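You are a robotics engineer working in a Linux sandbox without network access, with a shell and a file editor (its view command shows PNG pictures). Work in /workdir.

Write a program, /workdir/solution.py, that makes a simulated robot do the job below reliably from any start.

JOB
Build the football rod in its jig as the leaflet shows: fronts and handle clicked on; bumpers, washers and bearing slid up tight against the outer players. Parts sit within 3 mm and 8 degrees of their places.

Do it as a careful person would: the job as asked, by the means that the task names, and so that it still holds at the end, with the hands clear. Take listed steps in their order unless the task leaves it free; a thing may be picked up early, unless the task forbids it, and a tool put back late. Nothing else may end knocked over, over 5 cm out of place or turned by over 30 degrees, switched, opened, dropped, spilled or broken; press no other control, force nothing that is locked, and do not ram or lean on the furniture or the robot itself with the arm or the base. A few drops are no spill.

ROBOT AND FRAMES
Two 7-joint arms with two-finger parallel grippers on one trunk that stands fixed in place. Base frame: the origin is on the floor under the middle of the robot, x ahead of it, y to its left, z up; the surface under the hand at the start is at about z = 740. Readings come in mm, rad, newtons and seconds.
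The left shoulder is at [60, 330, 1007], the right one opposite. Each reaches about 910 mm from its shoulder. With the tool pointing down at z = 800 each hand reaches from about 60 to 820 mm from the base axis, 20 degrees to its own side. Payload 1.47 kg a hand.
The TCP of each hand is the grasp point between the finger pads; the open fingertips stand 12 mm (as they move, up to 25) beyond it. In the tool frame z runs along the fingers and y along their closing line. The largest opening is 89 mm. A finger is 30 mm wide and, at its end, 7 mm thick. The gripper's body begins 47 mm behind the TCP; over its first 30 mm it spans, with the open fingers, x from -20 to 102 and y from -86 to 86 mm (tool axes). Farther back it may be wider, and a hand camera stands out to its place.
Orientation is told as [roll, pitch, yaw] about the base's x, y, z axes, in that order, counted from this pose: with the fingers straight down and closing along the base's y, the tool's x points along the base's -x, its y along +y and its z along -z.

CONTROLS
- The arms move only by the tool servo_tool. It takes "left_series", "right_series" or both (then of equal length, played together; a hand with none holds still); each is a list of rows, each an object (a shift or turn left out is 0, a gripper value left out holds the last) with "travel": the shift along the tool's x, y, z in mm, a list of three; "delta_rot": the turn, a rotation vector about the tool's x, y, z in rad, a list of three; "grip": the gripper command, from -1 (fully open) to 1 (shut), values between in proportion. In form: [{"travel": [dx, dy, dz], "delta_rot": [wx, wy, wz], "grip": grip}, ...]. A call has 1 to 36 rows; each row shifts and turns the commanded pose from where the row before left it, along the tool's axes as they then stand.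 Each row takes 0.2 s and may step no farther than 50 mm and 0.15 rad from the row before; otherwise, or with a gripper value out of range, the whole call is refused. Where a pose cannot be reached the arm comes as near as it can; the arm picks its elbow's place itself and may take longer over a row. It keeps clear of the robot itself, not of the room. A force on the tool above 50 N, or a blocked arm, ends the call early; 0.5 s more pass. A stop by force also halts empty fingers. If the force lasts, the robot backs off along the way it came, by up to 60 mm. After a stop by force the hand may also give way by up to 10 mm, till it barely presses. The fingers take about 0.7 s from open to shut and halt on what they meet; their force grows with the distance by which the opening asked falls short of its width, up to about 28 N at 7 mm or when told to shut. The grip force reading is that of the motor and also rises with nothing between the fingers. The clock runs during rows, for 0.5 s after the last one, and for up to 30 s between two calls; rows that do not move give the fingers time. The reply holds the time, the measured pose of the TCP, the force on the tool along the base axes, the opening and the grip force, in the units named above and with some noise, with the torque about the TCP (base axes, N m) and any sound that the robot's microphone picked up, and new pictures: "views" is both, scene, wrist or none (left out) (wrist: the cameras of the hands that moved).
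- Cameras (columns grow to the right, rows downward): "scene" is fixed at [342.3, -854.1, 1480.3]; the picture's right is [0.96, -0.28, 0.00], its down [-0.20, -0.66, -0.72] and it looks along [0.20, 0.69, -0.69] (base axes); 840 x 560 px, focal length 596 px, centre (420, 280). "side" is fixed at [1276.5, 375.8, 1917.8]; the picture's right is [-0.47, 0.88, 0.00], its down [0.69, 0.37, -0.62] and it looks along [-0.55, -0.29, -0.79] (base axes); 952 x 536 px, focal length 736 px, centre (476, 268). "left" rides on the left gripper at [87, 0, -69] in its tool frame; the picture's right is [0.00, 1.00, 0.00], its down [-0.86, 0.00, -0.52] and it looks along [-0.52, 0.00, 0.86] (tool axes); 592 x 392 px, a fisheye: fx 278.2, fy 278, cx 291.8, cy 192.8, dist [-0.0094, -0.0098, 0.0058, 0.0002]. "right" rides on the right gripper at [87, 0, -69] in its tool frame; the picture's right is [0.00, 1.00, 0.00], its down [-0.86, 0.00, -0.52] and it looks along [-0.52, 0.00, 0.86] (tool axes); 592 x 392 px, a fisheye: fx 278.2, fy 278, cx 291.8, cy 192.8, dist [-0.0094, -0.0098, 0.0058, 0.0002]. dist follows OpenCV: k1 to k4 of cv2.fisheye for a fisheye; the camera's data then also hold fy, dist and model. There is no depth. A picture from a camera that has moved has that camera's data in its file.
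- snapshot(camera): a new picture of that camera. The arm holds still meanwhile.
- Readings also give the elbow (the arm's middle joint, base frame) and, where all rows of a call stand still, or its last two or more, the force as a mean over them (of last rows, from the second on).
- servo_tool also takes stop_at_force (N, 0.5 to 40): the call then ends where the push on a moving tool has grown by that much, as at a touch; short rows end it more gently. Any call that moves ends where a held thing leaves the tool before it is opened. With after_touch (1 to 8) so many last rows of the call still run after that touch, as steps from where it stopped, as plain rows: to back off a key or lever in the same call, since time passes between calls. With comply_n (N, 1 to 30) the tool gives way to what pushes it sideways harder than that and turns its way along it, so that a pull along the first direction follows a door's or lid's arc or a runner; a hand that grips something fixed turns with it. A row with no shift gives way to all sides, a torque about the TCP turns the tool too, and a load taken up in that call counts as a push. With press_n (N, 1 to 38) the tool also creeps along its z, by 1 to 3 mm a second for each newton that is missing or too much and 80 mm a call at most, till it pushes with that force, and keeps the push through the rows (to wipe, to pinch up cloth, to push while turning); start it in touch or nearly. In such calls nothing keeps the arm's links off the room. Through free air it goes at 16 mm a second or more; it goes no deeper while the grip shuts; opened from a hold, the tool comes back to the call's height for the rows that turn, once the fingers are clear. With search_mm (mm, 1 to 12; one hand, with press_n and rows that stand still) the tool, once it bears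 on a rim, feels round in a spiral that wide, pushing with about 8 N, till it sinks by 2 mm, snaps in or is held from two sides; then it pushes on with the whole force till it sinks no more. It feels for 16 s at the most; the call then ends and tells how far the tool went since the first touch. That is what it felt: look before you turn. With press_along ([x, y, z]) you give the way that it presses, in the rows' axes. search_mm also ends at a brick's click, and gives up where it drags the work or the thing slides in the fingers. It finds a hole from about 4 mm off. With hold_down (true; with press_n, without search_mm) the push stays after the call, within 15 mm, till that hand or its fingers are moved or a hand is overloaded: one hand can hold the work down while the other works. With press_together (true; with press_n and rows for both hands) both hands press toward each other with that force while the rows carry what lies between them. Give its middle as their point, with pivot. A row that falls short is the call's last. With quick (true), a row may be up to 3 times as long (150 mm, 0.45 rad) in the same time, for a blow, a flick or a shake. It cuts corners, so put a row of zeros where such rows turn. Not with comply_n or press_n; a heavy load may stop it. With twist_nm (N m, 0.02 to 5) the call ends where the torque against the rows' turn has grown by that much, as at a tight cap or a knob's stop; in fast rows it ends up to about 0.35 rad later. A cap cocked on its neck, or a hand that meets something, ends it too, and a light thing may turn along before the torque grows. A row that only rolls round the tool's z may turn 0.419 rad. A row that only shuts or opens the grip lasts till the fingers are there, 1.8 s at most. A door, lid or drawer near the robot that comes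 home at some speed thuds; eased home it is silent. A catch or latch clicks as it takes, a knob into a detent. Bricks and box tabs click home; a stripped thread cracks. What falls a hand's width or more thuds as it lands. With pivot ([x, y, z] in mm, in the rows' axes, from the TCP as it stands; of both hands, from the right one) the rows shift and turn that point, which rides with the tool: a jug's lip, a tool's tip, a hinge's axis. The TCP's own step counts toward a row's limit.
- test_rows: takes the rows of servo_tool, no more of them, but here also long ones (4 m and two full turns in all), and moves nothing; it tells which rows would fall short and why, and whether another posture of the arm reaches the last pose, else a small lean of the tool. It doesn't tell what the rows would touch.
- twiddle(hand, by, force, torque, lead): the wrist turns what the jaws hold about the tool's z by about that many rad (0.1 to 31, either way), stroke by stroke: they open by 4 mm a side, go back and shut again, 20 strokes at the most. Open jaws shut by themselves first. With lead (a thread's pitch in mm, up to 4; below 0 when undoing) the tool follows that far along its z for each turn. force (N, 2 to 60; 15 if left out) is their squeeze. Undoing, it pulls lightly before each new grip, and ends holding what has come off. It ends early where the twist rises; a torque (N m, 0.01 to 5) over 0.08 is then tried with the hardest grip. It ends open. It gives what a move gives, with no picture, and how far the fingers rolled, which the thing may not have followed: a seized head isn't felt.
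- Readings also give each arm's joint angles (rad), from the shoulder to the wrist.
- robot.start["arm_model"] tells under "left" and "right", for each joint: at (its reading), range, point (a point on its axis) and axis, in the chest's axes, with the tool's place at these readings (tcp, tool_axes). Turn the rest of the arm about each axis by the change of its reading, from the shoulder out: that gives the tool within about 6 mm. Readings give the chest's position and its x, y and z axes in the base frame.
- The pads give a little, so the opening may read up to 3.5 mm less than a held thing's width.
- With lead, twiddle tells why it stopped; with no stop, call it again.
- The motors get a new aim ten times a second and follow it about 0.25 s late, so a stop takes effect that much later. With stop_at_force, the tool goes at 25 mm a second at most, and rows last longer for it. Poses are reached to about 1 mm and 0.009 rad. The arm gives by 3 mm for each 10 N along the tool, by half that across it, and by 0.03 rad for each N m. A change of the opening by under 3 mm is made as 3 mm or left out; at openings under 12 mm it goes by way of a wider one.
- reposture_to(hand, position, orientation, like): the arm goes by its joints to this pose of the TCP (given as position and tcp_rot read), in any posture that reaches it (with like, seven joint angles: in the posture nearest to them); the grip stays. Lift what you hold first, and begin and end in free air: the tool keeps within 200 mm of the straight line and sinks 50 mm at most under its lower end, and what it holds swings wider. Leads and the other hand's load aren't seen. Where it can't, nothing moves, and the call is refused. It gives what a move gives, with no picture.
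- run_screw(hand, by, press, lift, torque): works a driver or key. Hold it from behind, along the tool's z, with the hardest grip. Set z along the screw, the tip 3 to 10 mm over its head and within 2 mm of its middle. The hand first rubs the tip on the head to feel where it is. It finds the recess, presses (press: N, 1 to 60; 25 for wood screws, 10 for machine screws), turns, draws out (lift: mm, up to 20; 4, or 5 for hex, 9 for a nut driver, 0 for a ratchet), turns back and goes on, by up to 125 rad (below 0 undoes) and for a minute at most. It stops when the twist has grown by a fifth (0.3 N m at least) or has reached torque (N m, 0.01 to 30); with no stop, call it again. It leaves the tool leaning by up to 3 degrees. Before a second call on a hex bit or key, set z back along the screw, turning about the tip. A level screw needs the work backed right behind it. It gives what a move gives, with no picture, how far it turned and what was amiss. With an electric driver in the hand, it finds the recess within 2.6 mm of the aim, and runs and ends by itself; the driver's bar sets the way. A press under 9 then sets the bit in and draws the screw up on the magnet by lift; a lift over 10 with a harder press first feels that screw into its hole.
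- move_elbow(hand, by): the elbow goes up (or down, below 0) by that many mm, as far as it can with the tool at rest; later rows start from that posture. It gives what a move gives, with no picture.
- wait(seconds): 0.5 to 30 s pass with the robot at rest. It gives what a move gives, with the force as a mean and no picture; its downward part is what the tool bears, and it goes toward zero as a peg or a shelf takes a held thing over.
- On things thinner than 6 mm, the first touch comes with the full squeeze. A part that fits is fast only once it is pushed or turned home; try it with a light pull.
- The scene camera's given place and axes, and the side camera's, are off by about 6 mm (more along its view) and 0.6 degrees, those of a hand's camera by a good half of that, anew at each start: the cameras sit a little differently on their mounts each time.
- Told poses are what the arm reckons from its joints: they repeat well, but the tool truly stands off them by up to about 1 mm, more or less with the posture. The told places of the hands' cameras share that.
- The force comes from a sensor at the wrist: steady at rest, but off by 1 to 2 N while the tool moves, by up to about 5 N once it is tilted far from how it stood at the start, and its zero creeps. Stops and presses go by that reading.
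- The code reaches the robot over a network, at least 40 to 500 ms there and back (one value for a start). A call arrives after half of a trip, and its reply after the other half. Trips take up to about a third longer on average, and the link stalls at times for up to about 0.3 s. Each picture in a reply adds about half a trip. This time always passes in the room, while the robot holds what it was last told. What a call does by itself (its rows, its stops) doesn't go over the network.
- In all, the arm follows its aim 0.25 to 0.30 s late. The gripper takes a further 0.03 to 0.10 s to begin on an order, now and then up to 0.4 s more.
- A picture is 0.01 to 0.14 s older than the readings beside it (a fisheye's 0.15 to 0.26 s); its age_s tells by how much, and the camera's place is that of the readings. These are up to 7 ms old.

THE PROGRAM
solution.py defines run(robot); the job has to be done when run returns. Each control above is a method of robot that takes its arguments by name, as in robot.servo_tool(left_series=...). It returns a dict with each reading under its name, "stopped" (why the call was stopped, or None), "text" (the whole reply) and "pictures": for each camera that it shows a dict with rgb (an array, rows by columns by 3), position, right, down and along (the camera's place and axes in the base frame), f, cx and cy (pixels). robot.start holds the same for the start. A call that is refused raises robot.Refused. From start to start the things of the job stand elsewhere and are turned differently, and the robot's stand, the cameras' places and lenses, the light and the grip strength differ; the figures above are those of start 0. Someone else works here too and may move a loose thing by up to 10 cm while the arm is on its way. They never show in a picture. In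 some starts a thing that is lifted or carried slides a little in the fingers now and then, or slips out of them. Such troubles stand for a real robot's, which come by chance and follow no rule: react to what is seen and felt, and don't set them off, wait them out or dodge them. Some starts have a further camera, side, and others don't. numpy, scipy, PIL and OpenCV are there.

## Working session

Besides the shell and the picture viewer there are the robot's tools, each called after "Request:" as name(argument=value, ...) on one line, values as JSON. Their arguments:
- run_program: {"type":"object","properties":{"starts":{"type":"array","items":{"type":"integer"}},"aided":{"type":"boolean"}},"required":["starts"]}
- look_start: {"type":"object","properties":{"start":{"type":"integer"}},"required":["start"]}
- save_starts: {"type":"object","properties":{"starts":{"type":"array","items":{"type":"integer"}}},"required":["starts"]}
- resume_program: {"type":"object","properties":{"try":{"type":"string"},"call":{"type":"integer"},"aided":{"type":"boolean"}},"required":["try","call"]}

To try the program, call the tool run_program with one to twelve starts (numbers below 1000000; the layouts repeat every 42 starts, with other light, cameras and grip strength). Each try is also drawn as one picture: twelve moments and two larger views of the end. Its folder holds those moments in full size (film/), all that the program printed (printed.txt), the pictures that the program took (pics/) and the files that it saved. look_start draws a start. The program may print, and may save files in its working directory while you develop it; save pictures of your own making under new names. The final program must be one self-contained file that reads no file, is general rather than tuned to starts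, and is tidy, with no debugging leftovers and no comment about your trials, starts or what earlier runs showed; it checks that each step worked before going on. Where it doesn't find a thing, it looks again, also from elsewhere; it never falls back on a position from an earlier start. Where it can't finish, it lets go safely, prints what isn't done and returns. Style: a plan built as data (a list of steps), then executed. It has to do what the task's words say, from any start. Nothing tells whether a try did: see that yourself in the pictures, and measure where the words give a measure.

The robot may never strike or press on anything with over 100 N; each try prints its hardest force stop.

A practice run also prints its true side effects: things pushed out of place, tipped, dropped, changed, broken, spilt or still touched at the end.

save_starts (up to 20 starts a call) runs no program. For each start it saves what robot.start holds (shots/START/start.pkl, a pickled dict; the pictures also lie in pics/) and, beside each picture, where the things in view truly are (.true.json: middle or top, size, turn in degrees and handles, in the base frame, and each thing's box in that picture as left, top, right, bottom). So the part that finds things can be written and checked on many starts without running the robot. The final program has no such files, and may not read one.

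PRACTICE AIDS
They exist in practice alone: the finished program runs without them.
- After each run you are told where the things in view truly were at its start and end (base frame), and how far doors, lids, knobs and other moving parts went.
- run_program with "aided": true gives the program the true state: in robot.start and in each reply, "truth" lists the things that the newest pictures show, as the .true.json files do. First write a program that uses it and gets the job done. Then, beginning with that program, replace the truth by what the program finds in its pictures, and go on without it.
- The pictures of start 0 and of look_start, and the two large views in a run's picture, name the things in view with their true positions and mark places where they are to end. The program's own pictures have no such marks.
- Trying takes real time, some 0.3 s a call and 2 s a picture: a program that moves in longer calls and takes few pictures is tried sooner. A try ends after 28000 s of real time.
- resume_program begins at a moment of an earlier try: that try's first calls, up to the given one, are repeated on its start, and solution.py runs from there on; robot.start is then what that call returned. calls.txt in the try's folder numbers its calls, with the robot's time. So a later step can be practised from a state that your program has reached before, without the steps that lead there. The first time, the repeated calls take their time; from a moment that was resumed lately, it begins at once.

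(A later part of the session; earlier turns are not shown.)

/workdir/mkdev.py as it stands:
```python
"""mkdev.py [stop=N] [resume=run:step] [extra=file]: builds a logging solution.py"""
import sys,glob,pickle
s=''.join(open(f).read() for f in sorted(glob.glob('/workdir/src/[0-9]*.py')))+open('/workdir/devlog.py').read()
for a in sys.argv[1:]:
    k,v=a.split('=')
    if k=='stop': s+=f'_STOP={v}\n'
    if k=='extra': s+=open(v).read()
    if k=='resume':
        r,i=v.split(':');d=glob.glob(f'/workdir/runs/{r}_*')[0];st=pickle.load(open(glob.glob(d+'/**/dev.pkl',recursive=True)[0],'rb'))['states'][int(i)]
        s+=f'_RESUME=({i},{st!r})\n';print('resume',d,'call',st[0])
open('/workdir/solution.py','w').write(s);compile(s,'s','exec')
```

```bash
cd /workdir; wc -l src/*.py devlog.py mkdev.py; cat src/10_geometry.py src/15_things.py
```

```text
  168 src/10_geometry.py
  115 src/15_things.py
  265 src/20_vision.py
  192 src/30_hands.py
  256 src/40_bench.py
  260 src/50_grasps.py
  323 src/60_steps.py
   62 src/70_plan.py
   88 devlog.py
   11 mkdev.py
 1740 total
"""Builds the three-man football rod in its jig."""
import time
from collections import namedtuple
from functools import lru_cache
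from itertools import product

import cv2
import numpy as np
from scipy.spatial import ConvexHull
from scipy.spatial.transform import Rotation

# ---------------------------------------------------------------- poses

X, Y, Z = np.eye(3)
TOOL_DOWN = np.diag([-1.0, 1.0, -1.0, 1.0])


def unit(v):
    return v / np.maximum(np.linalg.norm(v, axis=-1, keepdims=True), 1e-9)


def wrap(angle):
    return (angle + np.pi) % (2 * np.pi) - np.pi


def pose(shift=(0, 0, 0), turn=(0, 0, 0)):
    """A 4 x 4 pose from a shift and a rotation vector."""
    T = np.eye(4)
    T[:3, :3] = cv2.Rodrigues(np.array(turn, float))[0]
    T[:3, 3] = shift
    return T


def flat_pose(x, y, z, yaw):
    return pose((x, y, z), (0, 0, yaw))


def inverse(T):
    U = np.eye(4)
    U[:3, :3] = T[:3, :3].T
    U[:3, 3] = -T[:3, :3].T @ T[:3, 3]
    return U


def apply(T, points):
    return np.asarray(points, float) @ T[:3, :3].T + T[:3, 3]


def shifted(T, by):
    """The pose moved by a vector of the base frame."""
    return pose(by) @ T


def turn_of(T):
    return Rotation.from_matrix(T[:3, :3]).as_rotvec()


def yaw_of(T):
    return np.arctan2(T[1, 0], T[0, 0])


def distance(A, B):
    return np.linalg.norm(A[:3, 3] - B[:3, 3])


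def angle_between(A, B):
    return np.linalg.norm(turn_of(inverse(A) @ B))


def backed(T, by):
    """The tool pose drawn back along its fingers."""
    return T @ pose((0, 0, -by))


def heading(angle):
    return np.array([np.cos(angle), np.sin(angle), 0.0])


# ---------------------------------------------------------------- shapes

class Solid:
    """A convex piece of a thing. One without a colour only hides others."""

    def __init__(self, points, colour=None):
        hull = ConvexHull(points)
        self.colour = colour
        self.points = hull.points[hull.vertices]
        self.planes = np.unique(hull.equations.round(6), axis=0)
        ends, normals = [], []
        for face, others in enumerate(hull.neighbors):
            for corner, other in enumerate(others):
                pair = hull.equations[[face, other], :3]
                if other > face and pair[0] @ pair[1] < 0.99999:
                    ends.append(hull.points[np.delete(hull.simplices[face], corner)])
                    normals.append(pair)
        self.ends, self.normals = np.array(ends), np.array(normals)

    def outline(self, eye, spacing):
        """Points on the outline as seen from eye, with tangents and outward normals."""
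        facing = np.einsum("eki,ei->ek", self.normals, eye - self.ends[:, 0]) > 0
        rim = facing[:, 0] != facing[:, 1]
        a, b = self.ends[rim, 0], self.ends[rim, 1]
        sight = unit((a + b) / 2 - eye)
        length = np.linalg.norm(np.cross(b - a, sight), axis=1)
        total = np.cumsum(length)
        at = np.arange(spacing / 2, length.sum(), spacing)
        edge = np.searchsorted(total, at)
        points = b[edge] + (a - b)[edge] * ((total[edge] - at) / length[edge])[:, None]
        tangents = unit(b - a)[edge]
        normals = unit(np.cross(tangents, points - eye))
        normals *= np.sign(np.sum(normals * self.normals[rim].sum(1)[edge], 1))[:, None]
        return points, tangents, normals

    def entry(self, eye, points):
        """Where the rays from eye through the points enter (1 is at the point; inf is a miss)."""
        rate = (points - eye) @ self.planes[:, :3].T
        rate[np.abs(rate) < 1e-9] = 1e-9
        t = -(self.planes[:, :3] @ eye + self.planes[:, 3]) / rate
        enter = np.where(rate < 0, t, 0).max(1)
        leave = np.where(rate > 0, t, np.inf).min(1)
        return np.where(enter < leave, enter, np.inf)


def corners(xs, ys, zs):
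    return np.array([(x, y, z) for x in xs for y in ys for z in zs], float)


def block(xs, ys, zs, colour=None):
    return Solid(corners(xs, ys, zs), colour)


def pillow(xs, half_width, zs, radius, colour):
    """A block with rounded edges and corners."""
    angles = np.linspace(0, np.pi / 2, 4)
    cuts = [radius * (1 - np.array([np.cos(a) * np.cos(b), np.sin(a) * np.cos(b), np.sin(b)])) for a in angles for b in angles]
    return Solid(np.vstack([corners((xs[0] + x, xs[1] - x), (y - half_width, half_width - y), (zs[0] + z, zs[1] - z))
                            for x, y, z in cuts]), colour)


def lathe(profile, colour=None, sides=32):
    """A round piece about the y axis; the profile is (y, radius)."""
    a = np.arange(sides) * 2 * np.pi / sides
    return Solid(np.vstack([np.c_[r * np.cos(a), np.full(sides, y), r * np.sin(a)] for y, r in profile]), colour)


def box(xs, ys, zs):
    """A box as a matrix of half edges and middle, so that a pose can be multiplied onto it."""
    spans = np.array([xs, ys, zs], float)
    B = np.diag([*np.abs(np.diff(spans)[:, 0]) / 2, 1.0])
    B[:3, 3] = spans.mean(1)
    return B


def box_corners(boxes):
    return np.vstack([apply(B, corners((-1, 1), (-1, 1), (-1, 1))) for B in boxes])


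def clearance(boxes, others, far=40.0):
    """The smallest gap between two sets of boxes (below 0 where they overlap), up to far."""
    apart = boxes[:, None, :3, 3] - others[None, :, :3, 3]
    spans = np.abs(boxes[:, None, :3, :3]).sum(-1) + np.abs(others[None, :, :3, :3]).sum(-1)
    i, j = np.nonzero(np.all(np.abs(apart) < spans + far, axis=-1))
    if not len(i):
        return far
    a, b = boxes[i, :3, :3].swapaxes(1, 2), others[j, :3, :3].swapaxes(1, 2)
    axes = unit(np.concatenate([a, b, np.cross(a[:, :, None], b[:, None]).reshape(-1, 9, 3)], axis=1))
    gaps = np.abs(axes @ apart[i, j, :, None])[..., 0] - np.abs(axes @ np.concatenate([a, b], 1).swapaxes(1, 2)).sum(-1)
    return min(far, np.where(np.abs(axes).sum(-1) > 0.5, gaps, -np.inf).max(1).min())


# ---------------------------------------------------------------- the things of the job (mm)
# The jig's frame lies on the table under the middle nest: x toward the heads, y to the rod's short end.
# A player's frame lies under its middle, x toward the head. Round things have their axis along y.

TABLE = 740.0
PLATE = 12.0
BED = 42.0
RIM = 50.7
NESTS = (185.0, 0.0, -185.0)
HALF = 14.0
TORSO = 17.0
GROOVE = 13.6
ROD_RADIUS = 8.0
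ROD_END = 370.0
ROD_SHIFT = -110.5
ROD_ON_REST = 32.0
SLEEVE = 60.0
RACK_FLOOR = 8.0


class Kind:
    """What a thing looks like (solids) and what room it takes (boxes)."""

    def __init__(self, name, solids, boxes, radius=None, half_length=None):
        self.name, self.solids, self.boxes = name, solids, np.array(boxes)
        self.radius, self.half_length = radius, half_length


def jig_kind():
    solids = [block((-78, 78), (-224, 224), (0, PLATE))]
    boxes = [box((-78, 78), (-224, 224), (0, PLATE))]
    for y in NESTS:
        for end, start in ((1, 38.3), (-1, 42.3)):
            walls = [((end * start, end * 68.7), (y + side * 11.8, y + side * 19.8), (BED, RIM)) for side in (-1, 1)]
            walls.append(((end * 60.6, end * 68.7), (y - 13, y + 13), (BED, RIM)))
            post = ((end * start, end * 68.7), (y - 19.8, y + 19.8), (0, BED))
            solids += [block(*wall, "blue") for wall in walls] + [block(*post)]
            boxes += [box(*piece) for piece in walls + [post]]
        solids.append(block((-43, 39), (y - 14, y + 14), (0, BED)))
        boxes.append(box((-43, 39), (y - 14, y + 14), (0, BED)))
    return Kind("jig", solids, boxes)


def player_kind(name):
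    """A back lies with its parting face up, a front with it down."""
    def height(h):
        return h if name == "front" else HALF - h

    pieces = [((-60, -45.9), 11.0, HALF, 2.5, "black"), ((-47.5, -26), 9.1, 8.6, 2.2, "orange"),
              ((-29.5, -8), 13.0, 13.0, 3.1, "white"), ((-9.6, 32.9), TORSO, HALF, 3.5, "orange")]
    solids = [pillow(xs, half, sorted((height(0), height(h))), r, colour) for xs, half, h, r, colour in pieces]
    boxes = [box(xs, (-half, half), (height(0), height(h))) for xs, half, h, _, _ in pieces]
    solids.append(Solid(np.array([(47.9 + 12 * np.cos(a) * np.cos(b), 11.8 * np.sin(a) * np.cos(b), height(1.2 + 12.8 * np.sin(b)))
                                  for a in np.arange(32) * np.pi / 16 for b in np.linspace(0, np.pi / 2, 7)]), "tan"))
    solids.append(block((32.8, 39), (-5.9, 5.9), (height(0), height(3)), None if name == "front" else "tan"))
    solids.append(block((GROOVE - 8, GROOVE + 8), (-17.6, 17.6), (height(-0.2), height(6))))
    boxes.append(box((33, 60), (-11.8, 11.8), (0, HALF)))
    if name == "front":
        solids += [block((-5.2, 29.2), (side * 4.95, side * 9.05), (HALF - 1, HALF + 0.1), "white") for side in (-1, 1)]
    return Kind(name, solids, boxes)


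def round_kind(name, profiles, colour, bore, bore_colour, open_ends=(-1, 1)):
    half = max(y for profile in profiles for y, _ in profile)
    radius = round(max(r for profile in profiles for _, r in profile))
    solids = [lathe(profile, colour) for profile in profiles]
    solids += [lathe([(end * half, bore), (end * (half + 0.1), bore)], bore_colour) for end in open_ends]
    return Kind(name, solids, round_boxes(radius, -half, half), radius, half)


def round_boxes(radius, start, end):
    wide, narrow = (-radius, radius), (-0.42 * radius, 0.42 * radius)
    return [pose(turn=(0, angle, 0)) @ box(wide, (start, end), narrow) for angle in np.arange(4) * np.pi / 4]


def spool(half, flange, radius, waist, chamfer):
    return [[(end * (half - flange), radius), (end * (half - chamfer), radius), (end * half, radius - chamfer)]
            for end in (-1, 1)] + [[(1 - half, waist), (half - 1, waist)]]


JIG = jig_kind()
BACK, FRONT = player_kind("back"), player_kind("front")
BUMPER = round_kind("bumper", spool(12.5, 8, 14.9, 13.7, 1.4), "black", 8.7, None)
WASHER = round_kind("washer", [[(-2, 15.75), (2, 15.75)]], "metal", 9.1, "hole")
BEARING = round_kind("bearing", spool(16.5, 4.6, 18.7, 17.1, 0.5), "metal", 8.1, "hole")
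HANDLE = round_kind("handle", [[(55, 14), (53, 16), (50, 16.2), (43, 15.3)],
                               [(46, 14.4), (20, 15.9), (-10, 15.9), (-38, 15.7), (-46, 15.1), (-52, 12.3), (-55, 4)]],
                    "brown", 7.9, "black", (1,))
ROD = Kind("rod", [lathe([(SLEEVE - ROD_END, 7.8), (ROD_END - 2.5, 7.8), (ROD_END, 6.2)], "metal"),
                   lathe([(2.5 - ROD_END, 8), (SLEEVE - ROD_END, 8)], "black"),
                   lathe([(-ROD_END, 6.2), (2.5 - ROD_END, 7.8)], "metal")],
           round_boxes(ROD_RADIUS, -ROD_END, ROD_END), ROD_RADIUS, ROD_END)
REST = Kind("rest", [block((-20, 20), (-250, 250), (0, 8), "wood")],
            [box((-20, 20), (-250, 250), (0, 8)), *(box((-20, 20), (y - 12, y + 12), (0, 33)) for y in (-230, 230))])
RACK = Kind("rack", [block((-20, 20), (-210, 210), (0, RACK_FLOOR), "wood")],
            [box((-20, 20), (-210, 210), (0, 13)), *(box((-20, 20), (y - 7, y + 7), (0, 17)) for y in (190, 25))])
LEAFLET = Kind("leaflet", [], [pose((36, 0, 0), (0, 0.66, 0)) @ box((0, 60), (-240, 240), (0, 340))])
TABLE_BOX = box((0, 1200), (-900, 900), (TABLE - 100, TABLE))
RACK_SEATS = [(kind, pose((0, y, RACK_FLOOR + kind.radius)))
              for kind, y in ((WASHER, 190), (BUMPER, 140), (BUMPER, 75), (WASHER, 25), (BEARING, -30), (HANDLE, -145))]
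ROD_IN_JIG = pose((GROOVE, ROD_SHIFT, BED + HALF))
HOLES = [y - ROD_SHIFT for y in NESTS]


def composite(parts):
    """The solids of several (kind, pose) as those of one thing."""
    return [Solid(apply(T, solid.points), solid.colour) for kind, T in parts for solid in kind.solids]


FULL_RACK = composite([(RACK, np.eye(4)), *RACK_SEATS])
ROD_WITH_REST = composite([(REST, pose((0, 0, -ROD_ON_REST))), (ROD, np.eye(4))])
SLEEVE_END = [lathe([(2.5 - SLEEVE / 2, 8), (SLEEVE / 2, 8)], "black"), lathe([(SLEEVE / 2, 7.8), (SLEEVE, 7.8)], "metal"),
              lathe([(SLEEVE, 7.8), (ROD_END, 7.8)])]
```

```bash
cd /workdir; cat src/20_vision.py src/30_hands.py
```

```text
# ---------------------------------------------------------------- pictures

def white_balance(picture):
    """The colour of the picture's nearly neutral parts, which are mostly the table."""
    rgb = np.asarray(picture["rgb"], np.float32)[::4, ::4].reshape(-1, 3)
    neutral = rgb[(rgb.min(1) > 15) & (rgb.max(1) < 245) & (rgb[:, 0] < 1.6 * rgb[:, 2]) & (rgb[:, 0] > 0.8 * rgb[:, 2])]
    return np.median(neutral / neutral.mean(1, keepdims=True), axis=0) if len(neutral) else np.ones(3, np.float32)


class View:
    """A picture with its lens, the pose of its camera and the boxes of the robot that hide parts of it."""

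    def __init__(self, picture, balance, mount=np.eye(4), blockers=()):
        self.rgb = cv2.GaussianBlur(np.asarray(picture["rgb"], np.float32) / balance, (0, 0), 0.7)
        self.focal = np.array([picture["f"], picture.get("fy", picture["f"])])
        self.centre = np.array([picture["cx"], picture["cy"]])
        self.dist = picture["dist"] if picture.get("model") == "fisheye" else None
        turn = Rotation.from_matrix(np.c_[picture["right"], picture["down"], picture["along"]])
        self.told = pose(picture["position"], turn.as_rotvec())
        self.pose = self.told @ mount
        self.blockers = list(blockers)

    @property
    def eye(self):
        return self.pose[:3, 3]

    def lens(self, q):
        """Pixels of points in the camera's frame."""
        if self.dist is None:
            return self.centre + self.focal * q[..., :2] / np.maximum(q[..., 2:], 1.0)
        r = np.maximum(np.hypot(q[..., 0], q[..., 1]), 1e-9)
        angle = np.arctan2(r, q[..., 2])
        bend = 1 + sum(k * angle ** (2 * i + 2) for i, k in enumerate(self.dist))
        return self.centre + self.focal * q[..., :2] * (angle * bend / r)[..., None]

    def pixels(self, points):
        return self.lens(apply(inverse(self.pose), points))

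    def shows(self, pixels, margin=2):
        size = np.array(self.rgb.shape[1::-1])
        inside = np.all((pixels > margin) & (pixels < size - 1 - margin), axis=-1)
        if self.dist is not None:
            inside &= np.linalg.norm((pixels - self.centre) / self.focal, axis=-1) < 1.03 - margin / self.focal[0]
        return inside

    def sample(self, pixels):
        grid = np.asarray(pixels, np.float32).reshape(len(pixels), -1, 2)
        colours = cv2.remap(self.rgb, grid, None, cv2.INTER_CUBIC, borderMode=cv2.BORDER_REPLICATE)
        return np.maximum(colours, 0).reshape(np.shape(pixels)[:-1] + (3,))

    def hidden(self, points, others=()):
        """Which points of the base frame lie behind the robot's boxes or the other boxes."""
        boxes = np.array([*self.blockers, *others]).reshape(-1, 4, 4)
        back = np.linalg.inv(boxes)
        eye = (back[:, :3, :3] @ self.eye + back[:, :3, 3])[:, None]
        rate = (points - self.eye) @ back[:, :3, :3].swapaxes(1, 2) + 1e-12
        near, far = (-np.sign(rate) - eye) / rate, (np.sign(rate) - eye) / rate
        return np.any((near.max(-1) < np.minimum(far.min(-1), 1)) & (near.max(-1) > 0), axis=0)


def likeness(rgb, colour):
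    """A number that is higher on the named colour than on what lies round it."""
    r, g, b = np.moveaxis(rgb, -1, 0)
    total = r + g + b + 25
    light, red, yellow = np.log(total), (r - g) / total, (g - b) / total
    warmth = red + yellow
    return {"blue": lambda: -3 * warmth,
            "orange": lambda: 3 * red,
            "tan": lambda: 0.4 * light - 5 * np.abs(warmth - 0.12),
            "wood": lambda: -4 * np.abs(warmth - 0.17),
            "brown": lambda: -9 * np.hypot(red - 0.115, yellow - 0.07),
            "white": lambda: light - 3 * np.abs(warmth),
            "black": lambda: -light - 2 * np.abs(warmth),
            "light": lambda: light,
            "warm": lambda: 4 * warmth}[colour]()


def contrast(inside, outside, colour):
    """How much an edge looks like the border of that colour. Metal and holes show any change."""
    if colour in ("metal", "hole"):
        return np.hypot(contrast(inside, outside, "light"), contrast(inside, outside, "warm"))
    return likeness(inside, colour) - likeness(outside, colour)


def model_edges(view, solids, T, others=(), spacing=3.0):
    """Visible outline points of a model at pose T, in the model's frame, with tangents, normals and colours."""
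    eye = apply(inverse(T), view.eye)
    found = []
    for solid in solids:
        if solid.colour:
            per_pixel = np.linalg.norm(np.clip(eye, solid.points.min(0), solid.points.max(0)) - eye) / view.focal[0]
            points, tangents, normals = solid.outline(eye, spacing * per_pixel)
            found.append((points, tangents, normals, np.full(len(points), solid.colour, object)))
    points, tangents, normals, colours = (np.concatenate(part) for part in zip(*found))
    keep = view.shows(view.pixels(apply(T, points)), 4)
    points, tangents, normals, colours = points[keep], tangents[keep], normals[keep], colours[keep]
    reach = np.linalg.norm(points - eye, axis=1)
    probes = points + np.array([-1.5, -0.3, 0.3, 2.0])[:, None, None] * normals * (reach / view.focal[0])[:, None]
    entries = np.array([solid.entry(eye, probes.reshape(-1, 3)) for solid in solids]).reshape(len(solids), 4, -1)
    depth = (entries.min(0) - 1) * reach
    same = np.isfinite(depth) & (np.array([solid.colour for solid in solids], object)[entries.argmin(0)] == colours)
    keep = same[:2].all(0) & (~same[2:] & (depth[2:] > -3)).all(0)
    keep &= ~view.hidden(apply(T, probes[::3].reshape(-1, 3)), others).reshape(2, -1).any(0)
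    return points[keep], tangents[keep], normals[keep], colours[keep]


def match_edges(view, edges, T, radius):
    """Looks across each outline point for its edge: model points, pixels, normals and weights."""
    points, tangents, normals, colours = edges
    at = view.pixels(apply(T, points))
    along = unit(view.pixels(apply(T, points + 0.1 * tangents)) - at)
    across = along[:, ::-1] * (1, -1)
    across *= np.sign(np.sum(across * (view.pixels(apply(T, points + 0.1 * normals)) - at), 1))[:, None]
    offsets = np.arange(-radius - 2, radius + 2.01, 0.5)
    line = at[:, None] + offsets[:, None] * across[:, None]
    rgb = sum(view.sample(line + side * along[:, None]) for side in (-1, 0, 1)) / 3
    drop = np.zeros((len(points), len(offsets) - 6))
    for colour in set(colours):
        drop[colours == colour] = np.clip(contrast(rgb[colours == colour, :-6], rgb[colours == colour, 6:], colour), 0, 1)
    slope = np.linalg.norm(rgb[:, 2:-4] - rgb[:, 4:-2], axis=-1)
    offsets = offsets[3:-3]
    peak = (slope[:, 1:-1] >= slope[:, :-2]) & (slope[:, 1:-1] > slope[:, 2:])
    score = peak * (drop * np.sqrt(slope))[:, 1:-1] * np.exp(-0.7 * (offsets[1:-1] / radius) ** 2)
    best, rows = score.argmax(1) + 1, np.arange(len(points))
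    before, top, after = (slope[rows, best + i] for i in (-1, 0, 1))
    offset = offsets[best] + np.clip(0.25 * (after - before) / np.maximum(2 * top - before - after, 1e-6), -0.3, 0.3)
    weight = np.clip((drop[rows, best] - 0.06) / 0.3, 0, 1) * np.clip(top / 5, 0, 1) * (score.max(1) > 0)
    return points, at + offset[:, None] * across, across, weight


class Fit:
    """Fits a model's outline to pictures.

    place(x, view) gives the model's pose in the camera's frame for the parameters x, which start
    at zero and are expected within sigma. agreement is the share of the outline that was found."""

    def __init__(self, views, solids, place, sigma, radii=(8, 5, 3, 2), others=()):
        sigma = np.asarray(sigma, float)
        x = np.zeros(len(sigma))
        self.x, self.agreement, self.count = x, 0.0, 0
        for radius in radii:
            matches = []
            for view in views:
                T = view.pose @ place(x, view)
                edges = model_edges(view, solids, T, others)
                if len(edges[0]):
                    matches.append((view, *match_edges(view, edges, T, radius)))
            if not matches:
                return
            weight = np.concatenate([match[4] for match in matches])

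            def misses(x):
                return np.concatenate([np.sum((view.lens(apply(place(x, view), points)) - pixels) * across, 1)
                                       for view, points, pixels, across, _ in matches])

            miss = misses(x)
            slopes = np.array([(misses(x + 1e-3 * s) - miss) * 1e3 for s in np.diag(sigma)]).T
            for scale in radius * np.array([0.6, 0.4, 0.25, 0.25]):
                w = 0.5 * weight / (1 + (miss / scale) ** 2) ** 2
                normal = slopes.T @ (w[:, None] * slopes) + np.eye(len(x))
                x = x - sigma * np.linalg.solve(normal, slopes.T @ (w * miss) + x / sigma)
                miss = misses(x)
        self.matches, self.miss = matches, miss
        self.x, self.count = x, len(weight)
        self.agreement = float(np.sum((weight > 0.2) & (np.abs(miss) < 1.2)) / max(len(weight), 25))


def fit_pose(views, solids, T, sigma, radii=(8, 5, 3, 2), others=(), frame=None):
    """Fits a model near the pose T. sigma holds shifts along and turns about the axes of frame (or of T)."""
    middle = T if frame is None else frame
    local = inverse(middle) @ T
    fit = Fit(views, solids, lambda x, view: inverse(view.pose) @ middle @ pose(x[:3], x[3:]) @ local,
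              np.maximum(sigma, 1e-6), radii, others)
    fit.pose = middle @ pose(fit.x[:3], fit.x[3:]) @ local
    return fit


class Scan:
    """Searches a picture for a model's outline on a map of the level at the given height.

    What lies behind the masks (boxes) counts as unseen."""

    PITCH, CELL, WAYS = 1.5, 48, 16

    def __init__(self, view, middle, reach, height, size, masks=()):
        self.view, self.height, self.maps = view, height, {}
        self.border = int(1.3 * size / self.PITCH) + 30
        self.cells = np.ceil(2 * np.array(reach) / self.PITCH / self.CELL).astype(int)
        shape = self.cells * self.CELL + 2 * self.border
        self.origin = np.array(middle[:2]) - shape * self.PITCH / 2
        grid = np.moveaxis(np.indices(shape), 0, -1) * self.PITCH + self.origin
        pixels = view.pixels(np.dstack([grid, np.full(shape, height)]))
        self.rgb, self.seen = cv2.GaussianBlur(view.sample(pixels), (0, 0), 0.6), view.shows(pixels).astype(np.uint8)
        for mask in (*masks, *view.blockers):
            points = box_corners([mask])
            if points[:, 2].max() < view.eye[2] - 10:
                cv2.fillConvexPoly(self.seen, cv2.convexHull(self.on_map(points)[:, ::-1].astype(np.int32)), 0)

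    def edge_map(self, colour, way):
        if (colour, way) not in self.maps:
            step = 1.6 * np.array([np.sin(2 * np.pi * way / self.WAYS), np.cos(2 * np.pi * way / self.WAYS)])
            outside, inside = (cv2.warpAffine(self.rgb, np.c_[np.eye(2), s], self.rgb.shape[1::-1]) for s in (-step, step))
            strength = np.clip((contrast(inside, outside, colour) - 0.05) / 0.25, 0, 1).astype(np.float32) * self.seen
            self.maps[colour, way] = cv2.GaussianBlur(cv2.dilate(strength, np.ones((2, 2))), (0, 0), 0.8).astype(np.float16)
        return self.maps[colour, way]

    def on_map(self, points):
        eye = self.view.eye
        level = eye + (points - eye) * ((self.height - eye[2]) / (points[:, 2] - eye[2]))[:, None]
        return (level[:, :2] - self.origin) / self.PITCH

    def run(self, solids, stances, colour=None):
        """The best (score, pose) of each cell. Stances are poses over the origin; cells without the colour are left out."""
        found, half = [], self.CELL // 2
        for cell in np.ndindex(*self.cells):
            i, j = self.border + half + self.CELL * np.array(cell)
            window = np.s_[i - half - 6:i + half + 6, j - half - 6:j + half + 6]
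            if np.sum(self.seen[window] * (likeness(self.rgb[window], colour) > 0.5 if colour else 1)) >= 25:
                place = (*(self.origin + self.PITCH * np.array([i, j])), 0)
                found.append(max((self.try_stance(solids, shifted(T, place)) for T in stances), key=lambda result: result[0]))
        return sorted(found, key=lambda result: -result[0])

    def try_stance(self, solids, T):
        points, tangents, normals, colours = model_edges(self.view, solids, T, spacing=5.0)
        at = self.on_map(apply(T, points))
        across = (self.on_map(apply(T, points + tangents)) - at)[:, ::-1] * (1, -1)
        across *= np.sign(np.sum(across * (self.on_map(apply(T, points + normals)) - at), 1))[:, None]
        ways = np.round(np.arctan2(across[:, 1], across[:, 0]) * self.WAYS / (2 * np.pi)).astype(int) % self.WAYS
        total = np.zeros((self.CELL, self.CELL), np.float32)
        for (i, j), colour, way in zip(np.round(at).astype(int) - self.CELL // 2, colours, ways):
            window = self.edge_map(colour, way)[max(i, 0):i + self.CELL, max(j, 0):j + self.CELL]
            if window.shape == total.shape:
                total += window
        best = np.array(np.unravel_index(total.argmax(), total.shape)) - self.CELL // 2
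        return total.max() / max(len(points) + 5, 20), shifted(T, (*(self.PITCH * best), 0))


def striped(view, T):
    """Whether the player at T shows the stripes of a front."""
    along, across = np.meshgrid(np.arange(-2, 27, 2.0), np.arange(-11, 11.1, 1.0))
    chest = view.sample(view.pixels(apply(T, np.dstack([along, across, np.full_like(along, HALF)]))))
    orange = np.median(likeness(chest, "orange"), axis=1)
    return max(orange[:8].min(), orange[-8:].min()) < 0.55 * orange[9:14].mean()


def find_hole(view, rod, y, reach=10.0):
    """How clearly a hole shows near y on the rod, how far along from y it is, and how far it is rolled from the top.

    The reflections on the rod run along it, so only the rim of a hole changes the picture along the rod."""
    step, radius = 0.25, 2.7
    eye = apply(inverse(rod), view.eye)
    rolls = np.arctan2(eye[0], eye[2]) + np.arange(-1.2, 1.2, step / ROD_RADIUS)
    shifts = np.arange(-reach - 5, reach + 5, step)
    roll, shift = np.meshgrid(rolls, shifts)
    skin = view.sample(view.pixels(apply(rod, np.dstack([ROD_RADIUS * np.sin(roll), y + shift, ROD_RADIUS * np.cos(roll)]))))
    change = np.zeros(roll.shape, np.float32)
    change[2:-2] = np.tanh(contrast(skin[4:], skin[:-4], "metal") / 0.35)
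    across, along = step * (np.indices((33, 33))[::-1] - 16)
    off = np.hypot(ROD_RADIUS * np.sin(across / ROD_RADIUS), along)
    rim = np.exp(-((off - radius) / 0.4) ** 2) * np.abs(along)
    score = cv2.filter2D(change - np.median(change, axis=0), -1, rim / rim.sum(), borderType=cv2.BORDER_CONSTANT)
    i, j = np.unravel_index(score.argmax(), score.shape)
    return score[i, j], shifts[i], rolls[j]


# ---------------------------------------------------------------- the hands

OPEN = 88.8
SPAN = 636.0
CAMERA = np.array([87.0, 0.0, -69.0])


class Trouble(Exception):
    """A step went otherwise than planned."""


def tip_length(width):
    """How far the fingertips stand beyond the TCP at an opening."""
    return np.sqrt(55.0 ** 2 - (width / 2 - 9.0) ** 2) - 29.9


def finger_boxes(width):
    """The fingers, their links and the palm, in the tool's frame."""
    half, tip = width / 2, tip_length(width)
    parts = [((-15, 15), (half, half + 7), (tip - 10, tip)), ((-15, 15), (half, half + 12), (tip - 45, tip - 10)),
             ((-16, 16), (half - 2, half + 24), (tip - 60, tip - 45)), ((-18, 18), (0, half + 45), (tip - 105, tip - 60))]
    return np.array([box(xs, side * np.array(ys), zs) for xs, ys, zs in parts for side in (-1, 1)])


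@lru_cache(64)
def gripper_boxes(width):
    body = [box((-20, 102), (-50, 50), (-77, -47)), box((-45, 110), (-52, 52), (-140, -77)), box((-60, 60), (-60, 60), (-300, -140))]
    return np.concatenate([finger_boxes(width), body])


def tool_pose(position, yaw, lean=(0, 0, 0)):
    """Fingers down, turned by yaw and then leant by a rotation vector of the base frame."""
    return pose(position, lean) @ pose(turn=(0, 0, yaw)) @ TOOL_DOWN


def yaw_and_lean(T):
    axis = np.cross(-Z, T[:3, 2])
    lean = unit(axis) * np.arctan2(np.linalg.norm(axis), -T[2, 2])
    return yaw_of(pose(turn=-lean) @ T @ TOOL_DOWN), lean


class Hand:
    """One arm with its gripper and camera. load is the thing it holds, held that thing's pose in the tool's frame."""

    def __init__(self, rig, name):
        self.rig, self.name = rig, name
        self.side = 1 if name == "left" else -1
        self.shoulder = np.add(rig.reading["chest position"], rig.reading["arm_model"][name]["point"][0])
        self.mount, self.balance = np.eye(4), white_balance(rig.reading["pictures"][name])
        self.load, self.held = None, None
        self.aim = self.tool
        self.yaw = self.wound_yaw(self.aim)

    @property
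    def tool(self):
        turn = Rotation.from_euler("xyz", self.rig.reading[self.name + "_tcp_rot"]).as_rotvec()
        return pose(self.rig.reading[self.name + "_position"], turn) @ TOOL_DOWN

    @property
    def width(self):
        return self.rig.reading[self.name + "_width"]

    @property
    def grip_force(self):
        return self.rig.reading[self.name + "_grip_force"]

    @property
    def force(self):
        return np.array(self.rig.reading[self.name + "_wrist_force"], float)

    def wrist_turn(self, T):
        """How far the last joint stands from its stop, which faces the shoulder (0 to 2 pi)."""
        out = T[:3, 3] - 247 * T[:3, 2] - self.shoulder
        return (self.side * (yaw_and_lean(T)[0] - np.arctan2(out[1], out[0])) + 0.3) % (2 * np.pi) - 0.3

    def wound_yaw(self, T):
        yaw = yaw_and_lean(T)[0]
        return yaw + 2 * np.pi * np.round((self.side * self.wrist_turn(T) - yaw) / (2 * np.pi))

    def stretch(self, T):
        """Distance from the shoulder to the wrist at this tool pose; the arm spans 648 mm."""
        out = T[:3, 3] - 247 * T[:3, 2] - self.shoulder
        along = out @ T[:3, 2]
        return np.hypot(along, np.sqrt(max(out @ out - along ** 2, 0)) - 76)

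    def reaches(self, T, span=SPAN):
        return 130 < self.stretch(T) < span and 0.12 < self.wrist_turn(T) < 2 * np.pi - 0.45

    def boxes(self, width):
        """The gripper at an opening, with its load, in the tool's frame."""
        gripper = gripper_boxes(round(width))
        return np.concatenate([gripper, self.held @ self.load.kind.boxes]) if self.load else gripper

    def line(self, start, yaw, goal, step, count=None):
        """Poses from start to goal, turning the way that the wrist allows, and the yaw at the end."""
        lean, (end_yaw, end_lean) = yaw_and_lean(start)[1], yaw_and_lean(goal)
        turn = wrap(end_yaw - yaw)
        if abs(turn) > 0.35:
            turn = self.wound_yaw(goal) - yaw
        swing = np.hypot(turn, np.linalg.norm(end_lean - lean)) + 0.4 * min(abs(turn), np.linalg.norm(end_lean - lean))
        count = count or int(max(distance(start, goal) / step, swing / 0.13)) + 1
        poses = [tool_pose(start[:3, 3] + (goal[:3, 3] - start[:3, 3]) * s, yaw + turn * s, lean + (end_lean - lean) * s)
                 for s in np.arange(1, count + 1) / count]
        return poses, yaw + turn

    def move(self, *goals, step=45.0, width=None, **options):
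        return self.rig.move({self: goals}, step, width, **options)

    def settle(self, goal, tolerance=0.5):
        return self.rig.settle({self: goal}, tolerance)

    def grip(self, width):
        self.rig.grip([self], width)
        return self.width

    def view(self, picture):
        return View(picture, self.balance, self.mount, self.tool @ finger_boxes(self.width))

    def look(self):
        time.sleep(0.25)  # a picture is that much older than its readings
        self.rig.reading.update(self.rig.robot.snapshot(camera=self.name))
        return self.view(self.rig.reading["pictures"][self.name])


class Rig:
    """The robot with its latest readings."""

    def __init__(self, robot):
        self.robot, self.reading = robot, dict(robot.start)
        self.left, self.right = Hand(self, "left"), Hand(self, "right")
        self.hands = (self.left, self.right)
        self.snapped = False

    def send(self, series, **options):
        reply = self.robot.servo_tool(**{hand.name + "_series": rows for hand, rows in series.items()}, **options)
        self.reading.update(reply)
        self.snapped |= any(line.startswith("heard") and "snap" in line for line in reply["text"].splitlines())
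        for hand in self.hands:
            if hand.load:
                hand.load.pose = hand.tool @ hand.held
        return reply["stopped"]

    def grip(self, hands, width):
        self.send({hand: [{"grip": float(np.clip(1 - 2 * width / OPEN, -1, 1))}] for hand in hands})

    def move(self, goals, step=45.0, width=None, **options):
        """Moves one hand or both through their goal poses. Returns why it was stopped, or None."""
        paths = {hand: [hand.aim] for hand in goals}
        yaws = {hand: hand.yaw for hand in goals}
        for leg in zip(*goals.values()):
            count = max(len(hand.line(paths[hand][-1], yaws[hand], goal, step)[0]) for hand, goal in zip(goals, leg))
            for hand, goal in zip(goals, leg):
                poses, yaws[hand] = hand.line(paths[hand][-1], yaws[hand], goal, step, count)
                paths[hand] += poses
        length = len(next(iter(paths.values())))
        for first in range(0, length - 1, 36):
            series = {}
            for hand, path in paths.items():
                steps = [inverse(a) @ b for a, b in zip(path[first:first + 36], path[first + 1:])]
                series[hand] = [{"travel": T[:3, 3].tolist(), "delta_rot": turn_of(T).tolist()} for T in steps]
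                if width is not None:
                    series[hand][0]["grip"] = float(np.clip(1 - 2 * width / OPEN, -1, 1))
            stopped = self.send(series, **options)
            for hand, path in paths.items():
                self.track(hand, path[first:first + 37], stopped or "press_n" in options)
            if stopped:
                return stopped
        return None

    @staticmethod
    def track(hand, path, cut_short):
        """Keeps up with where the arm is commanded to be, which its readings scatter round."""
        reached = min(range(len(path)), key=lambda i: np.linalg.norm((path[i] - hand.tool) * (100, 100, 100, 1)))
        for T in path[1:reached + 1] + [hand.tool]:
            hand.yaw += wrap(yaw_and_lean(T)[0] - hand.yaw)
        off = inverse(path[-1]) @ hand.tool
        loaded = np.linalg.norm(hand.force) > 4
        share = 1.0 if cut_short or (np.linalg.norm(off[:3, 3]) > 2.5 and not loaded) else 0.0 if loaded else 0.3
        hand.aim = path[-1] @ pose(share * off[:3, 3], share * turn_of(off))

    def settle(self, goals, tolerance=0.5):
        """Moves to the goals and trims the positions until the readings agree with them."""
        stopped = self.move({hand: [goal] for hand, goal in goals.items()}, 25.0)
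        for _ in range(3):
            offs = {hand: goal[:3, 3] - hand.tool[:3, 3] for hand, goal in goals.items()}
            trims = {hand: [shifted(hand.aim, 0.6 * off)] for hand, off in offs.items() if np.linalg.norm(off) > tolerance}
            if stopped or not trims:
                break
            stopped = self.move(trims)
        return stopped
```

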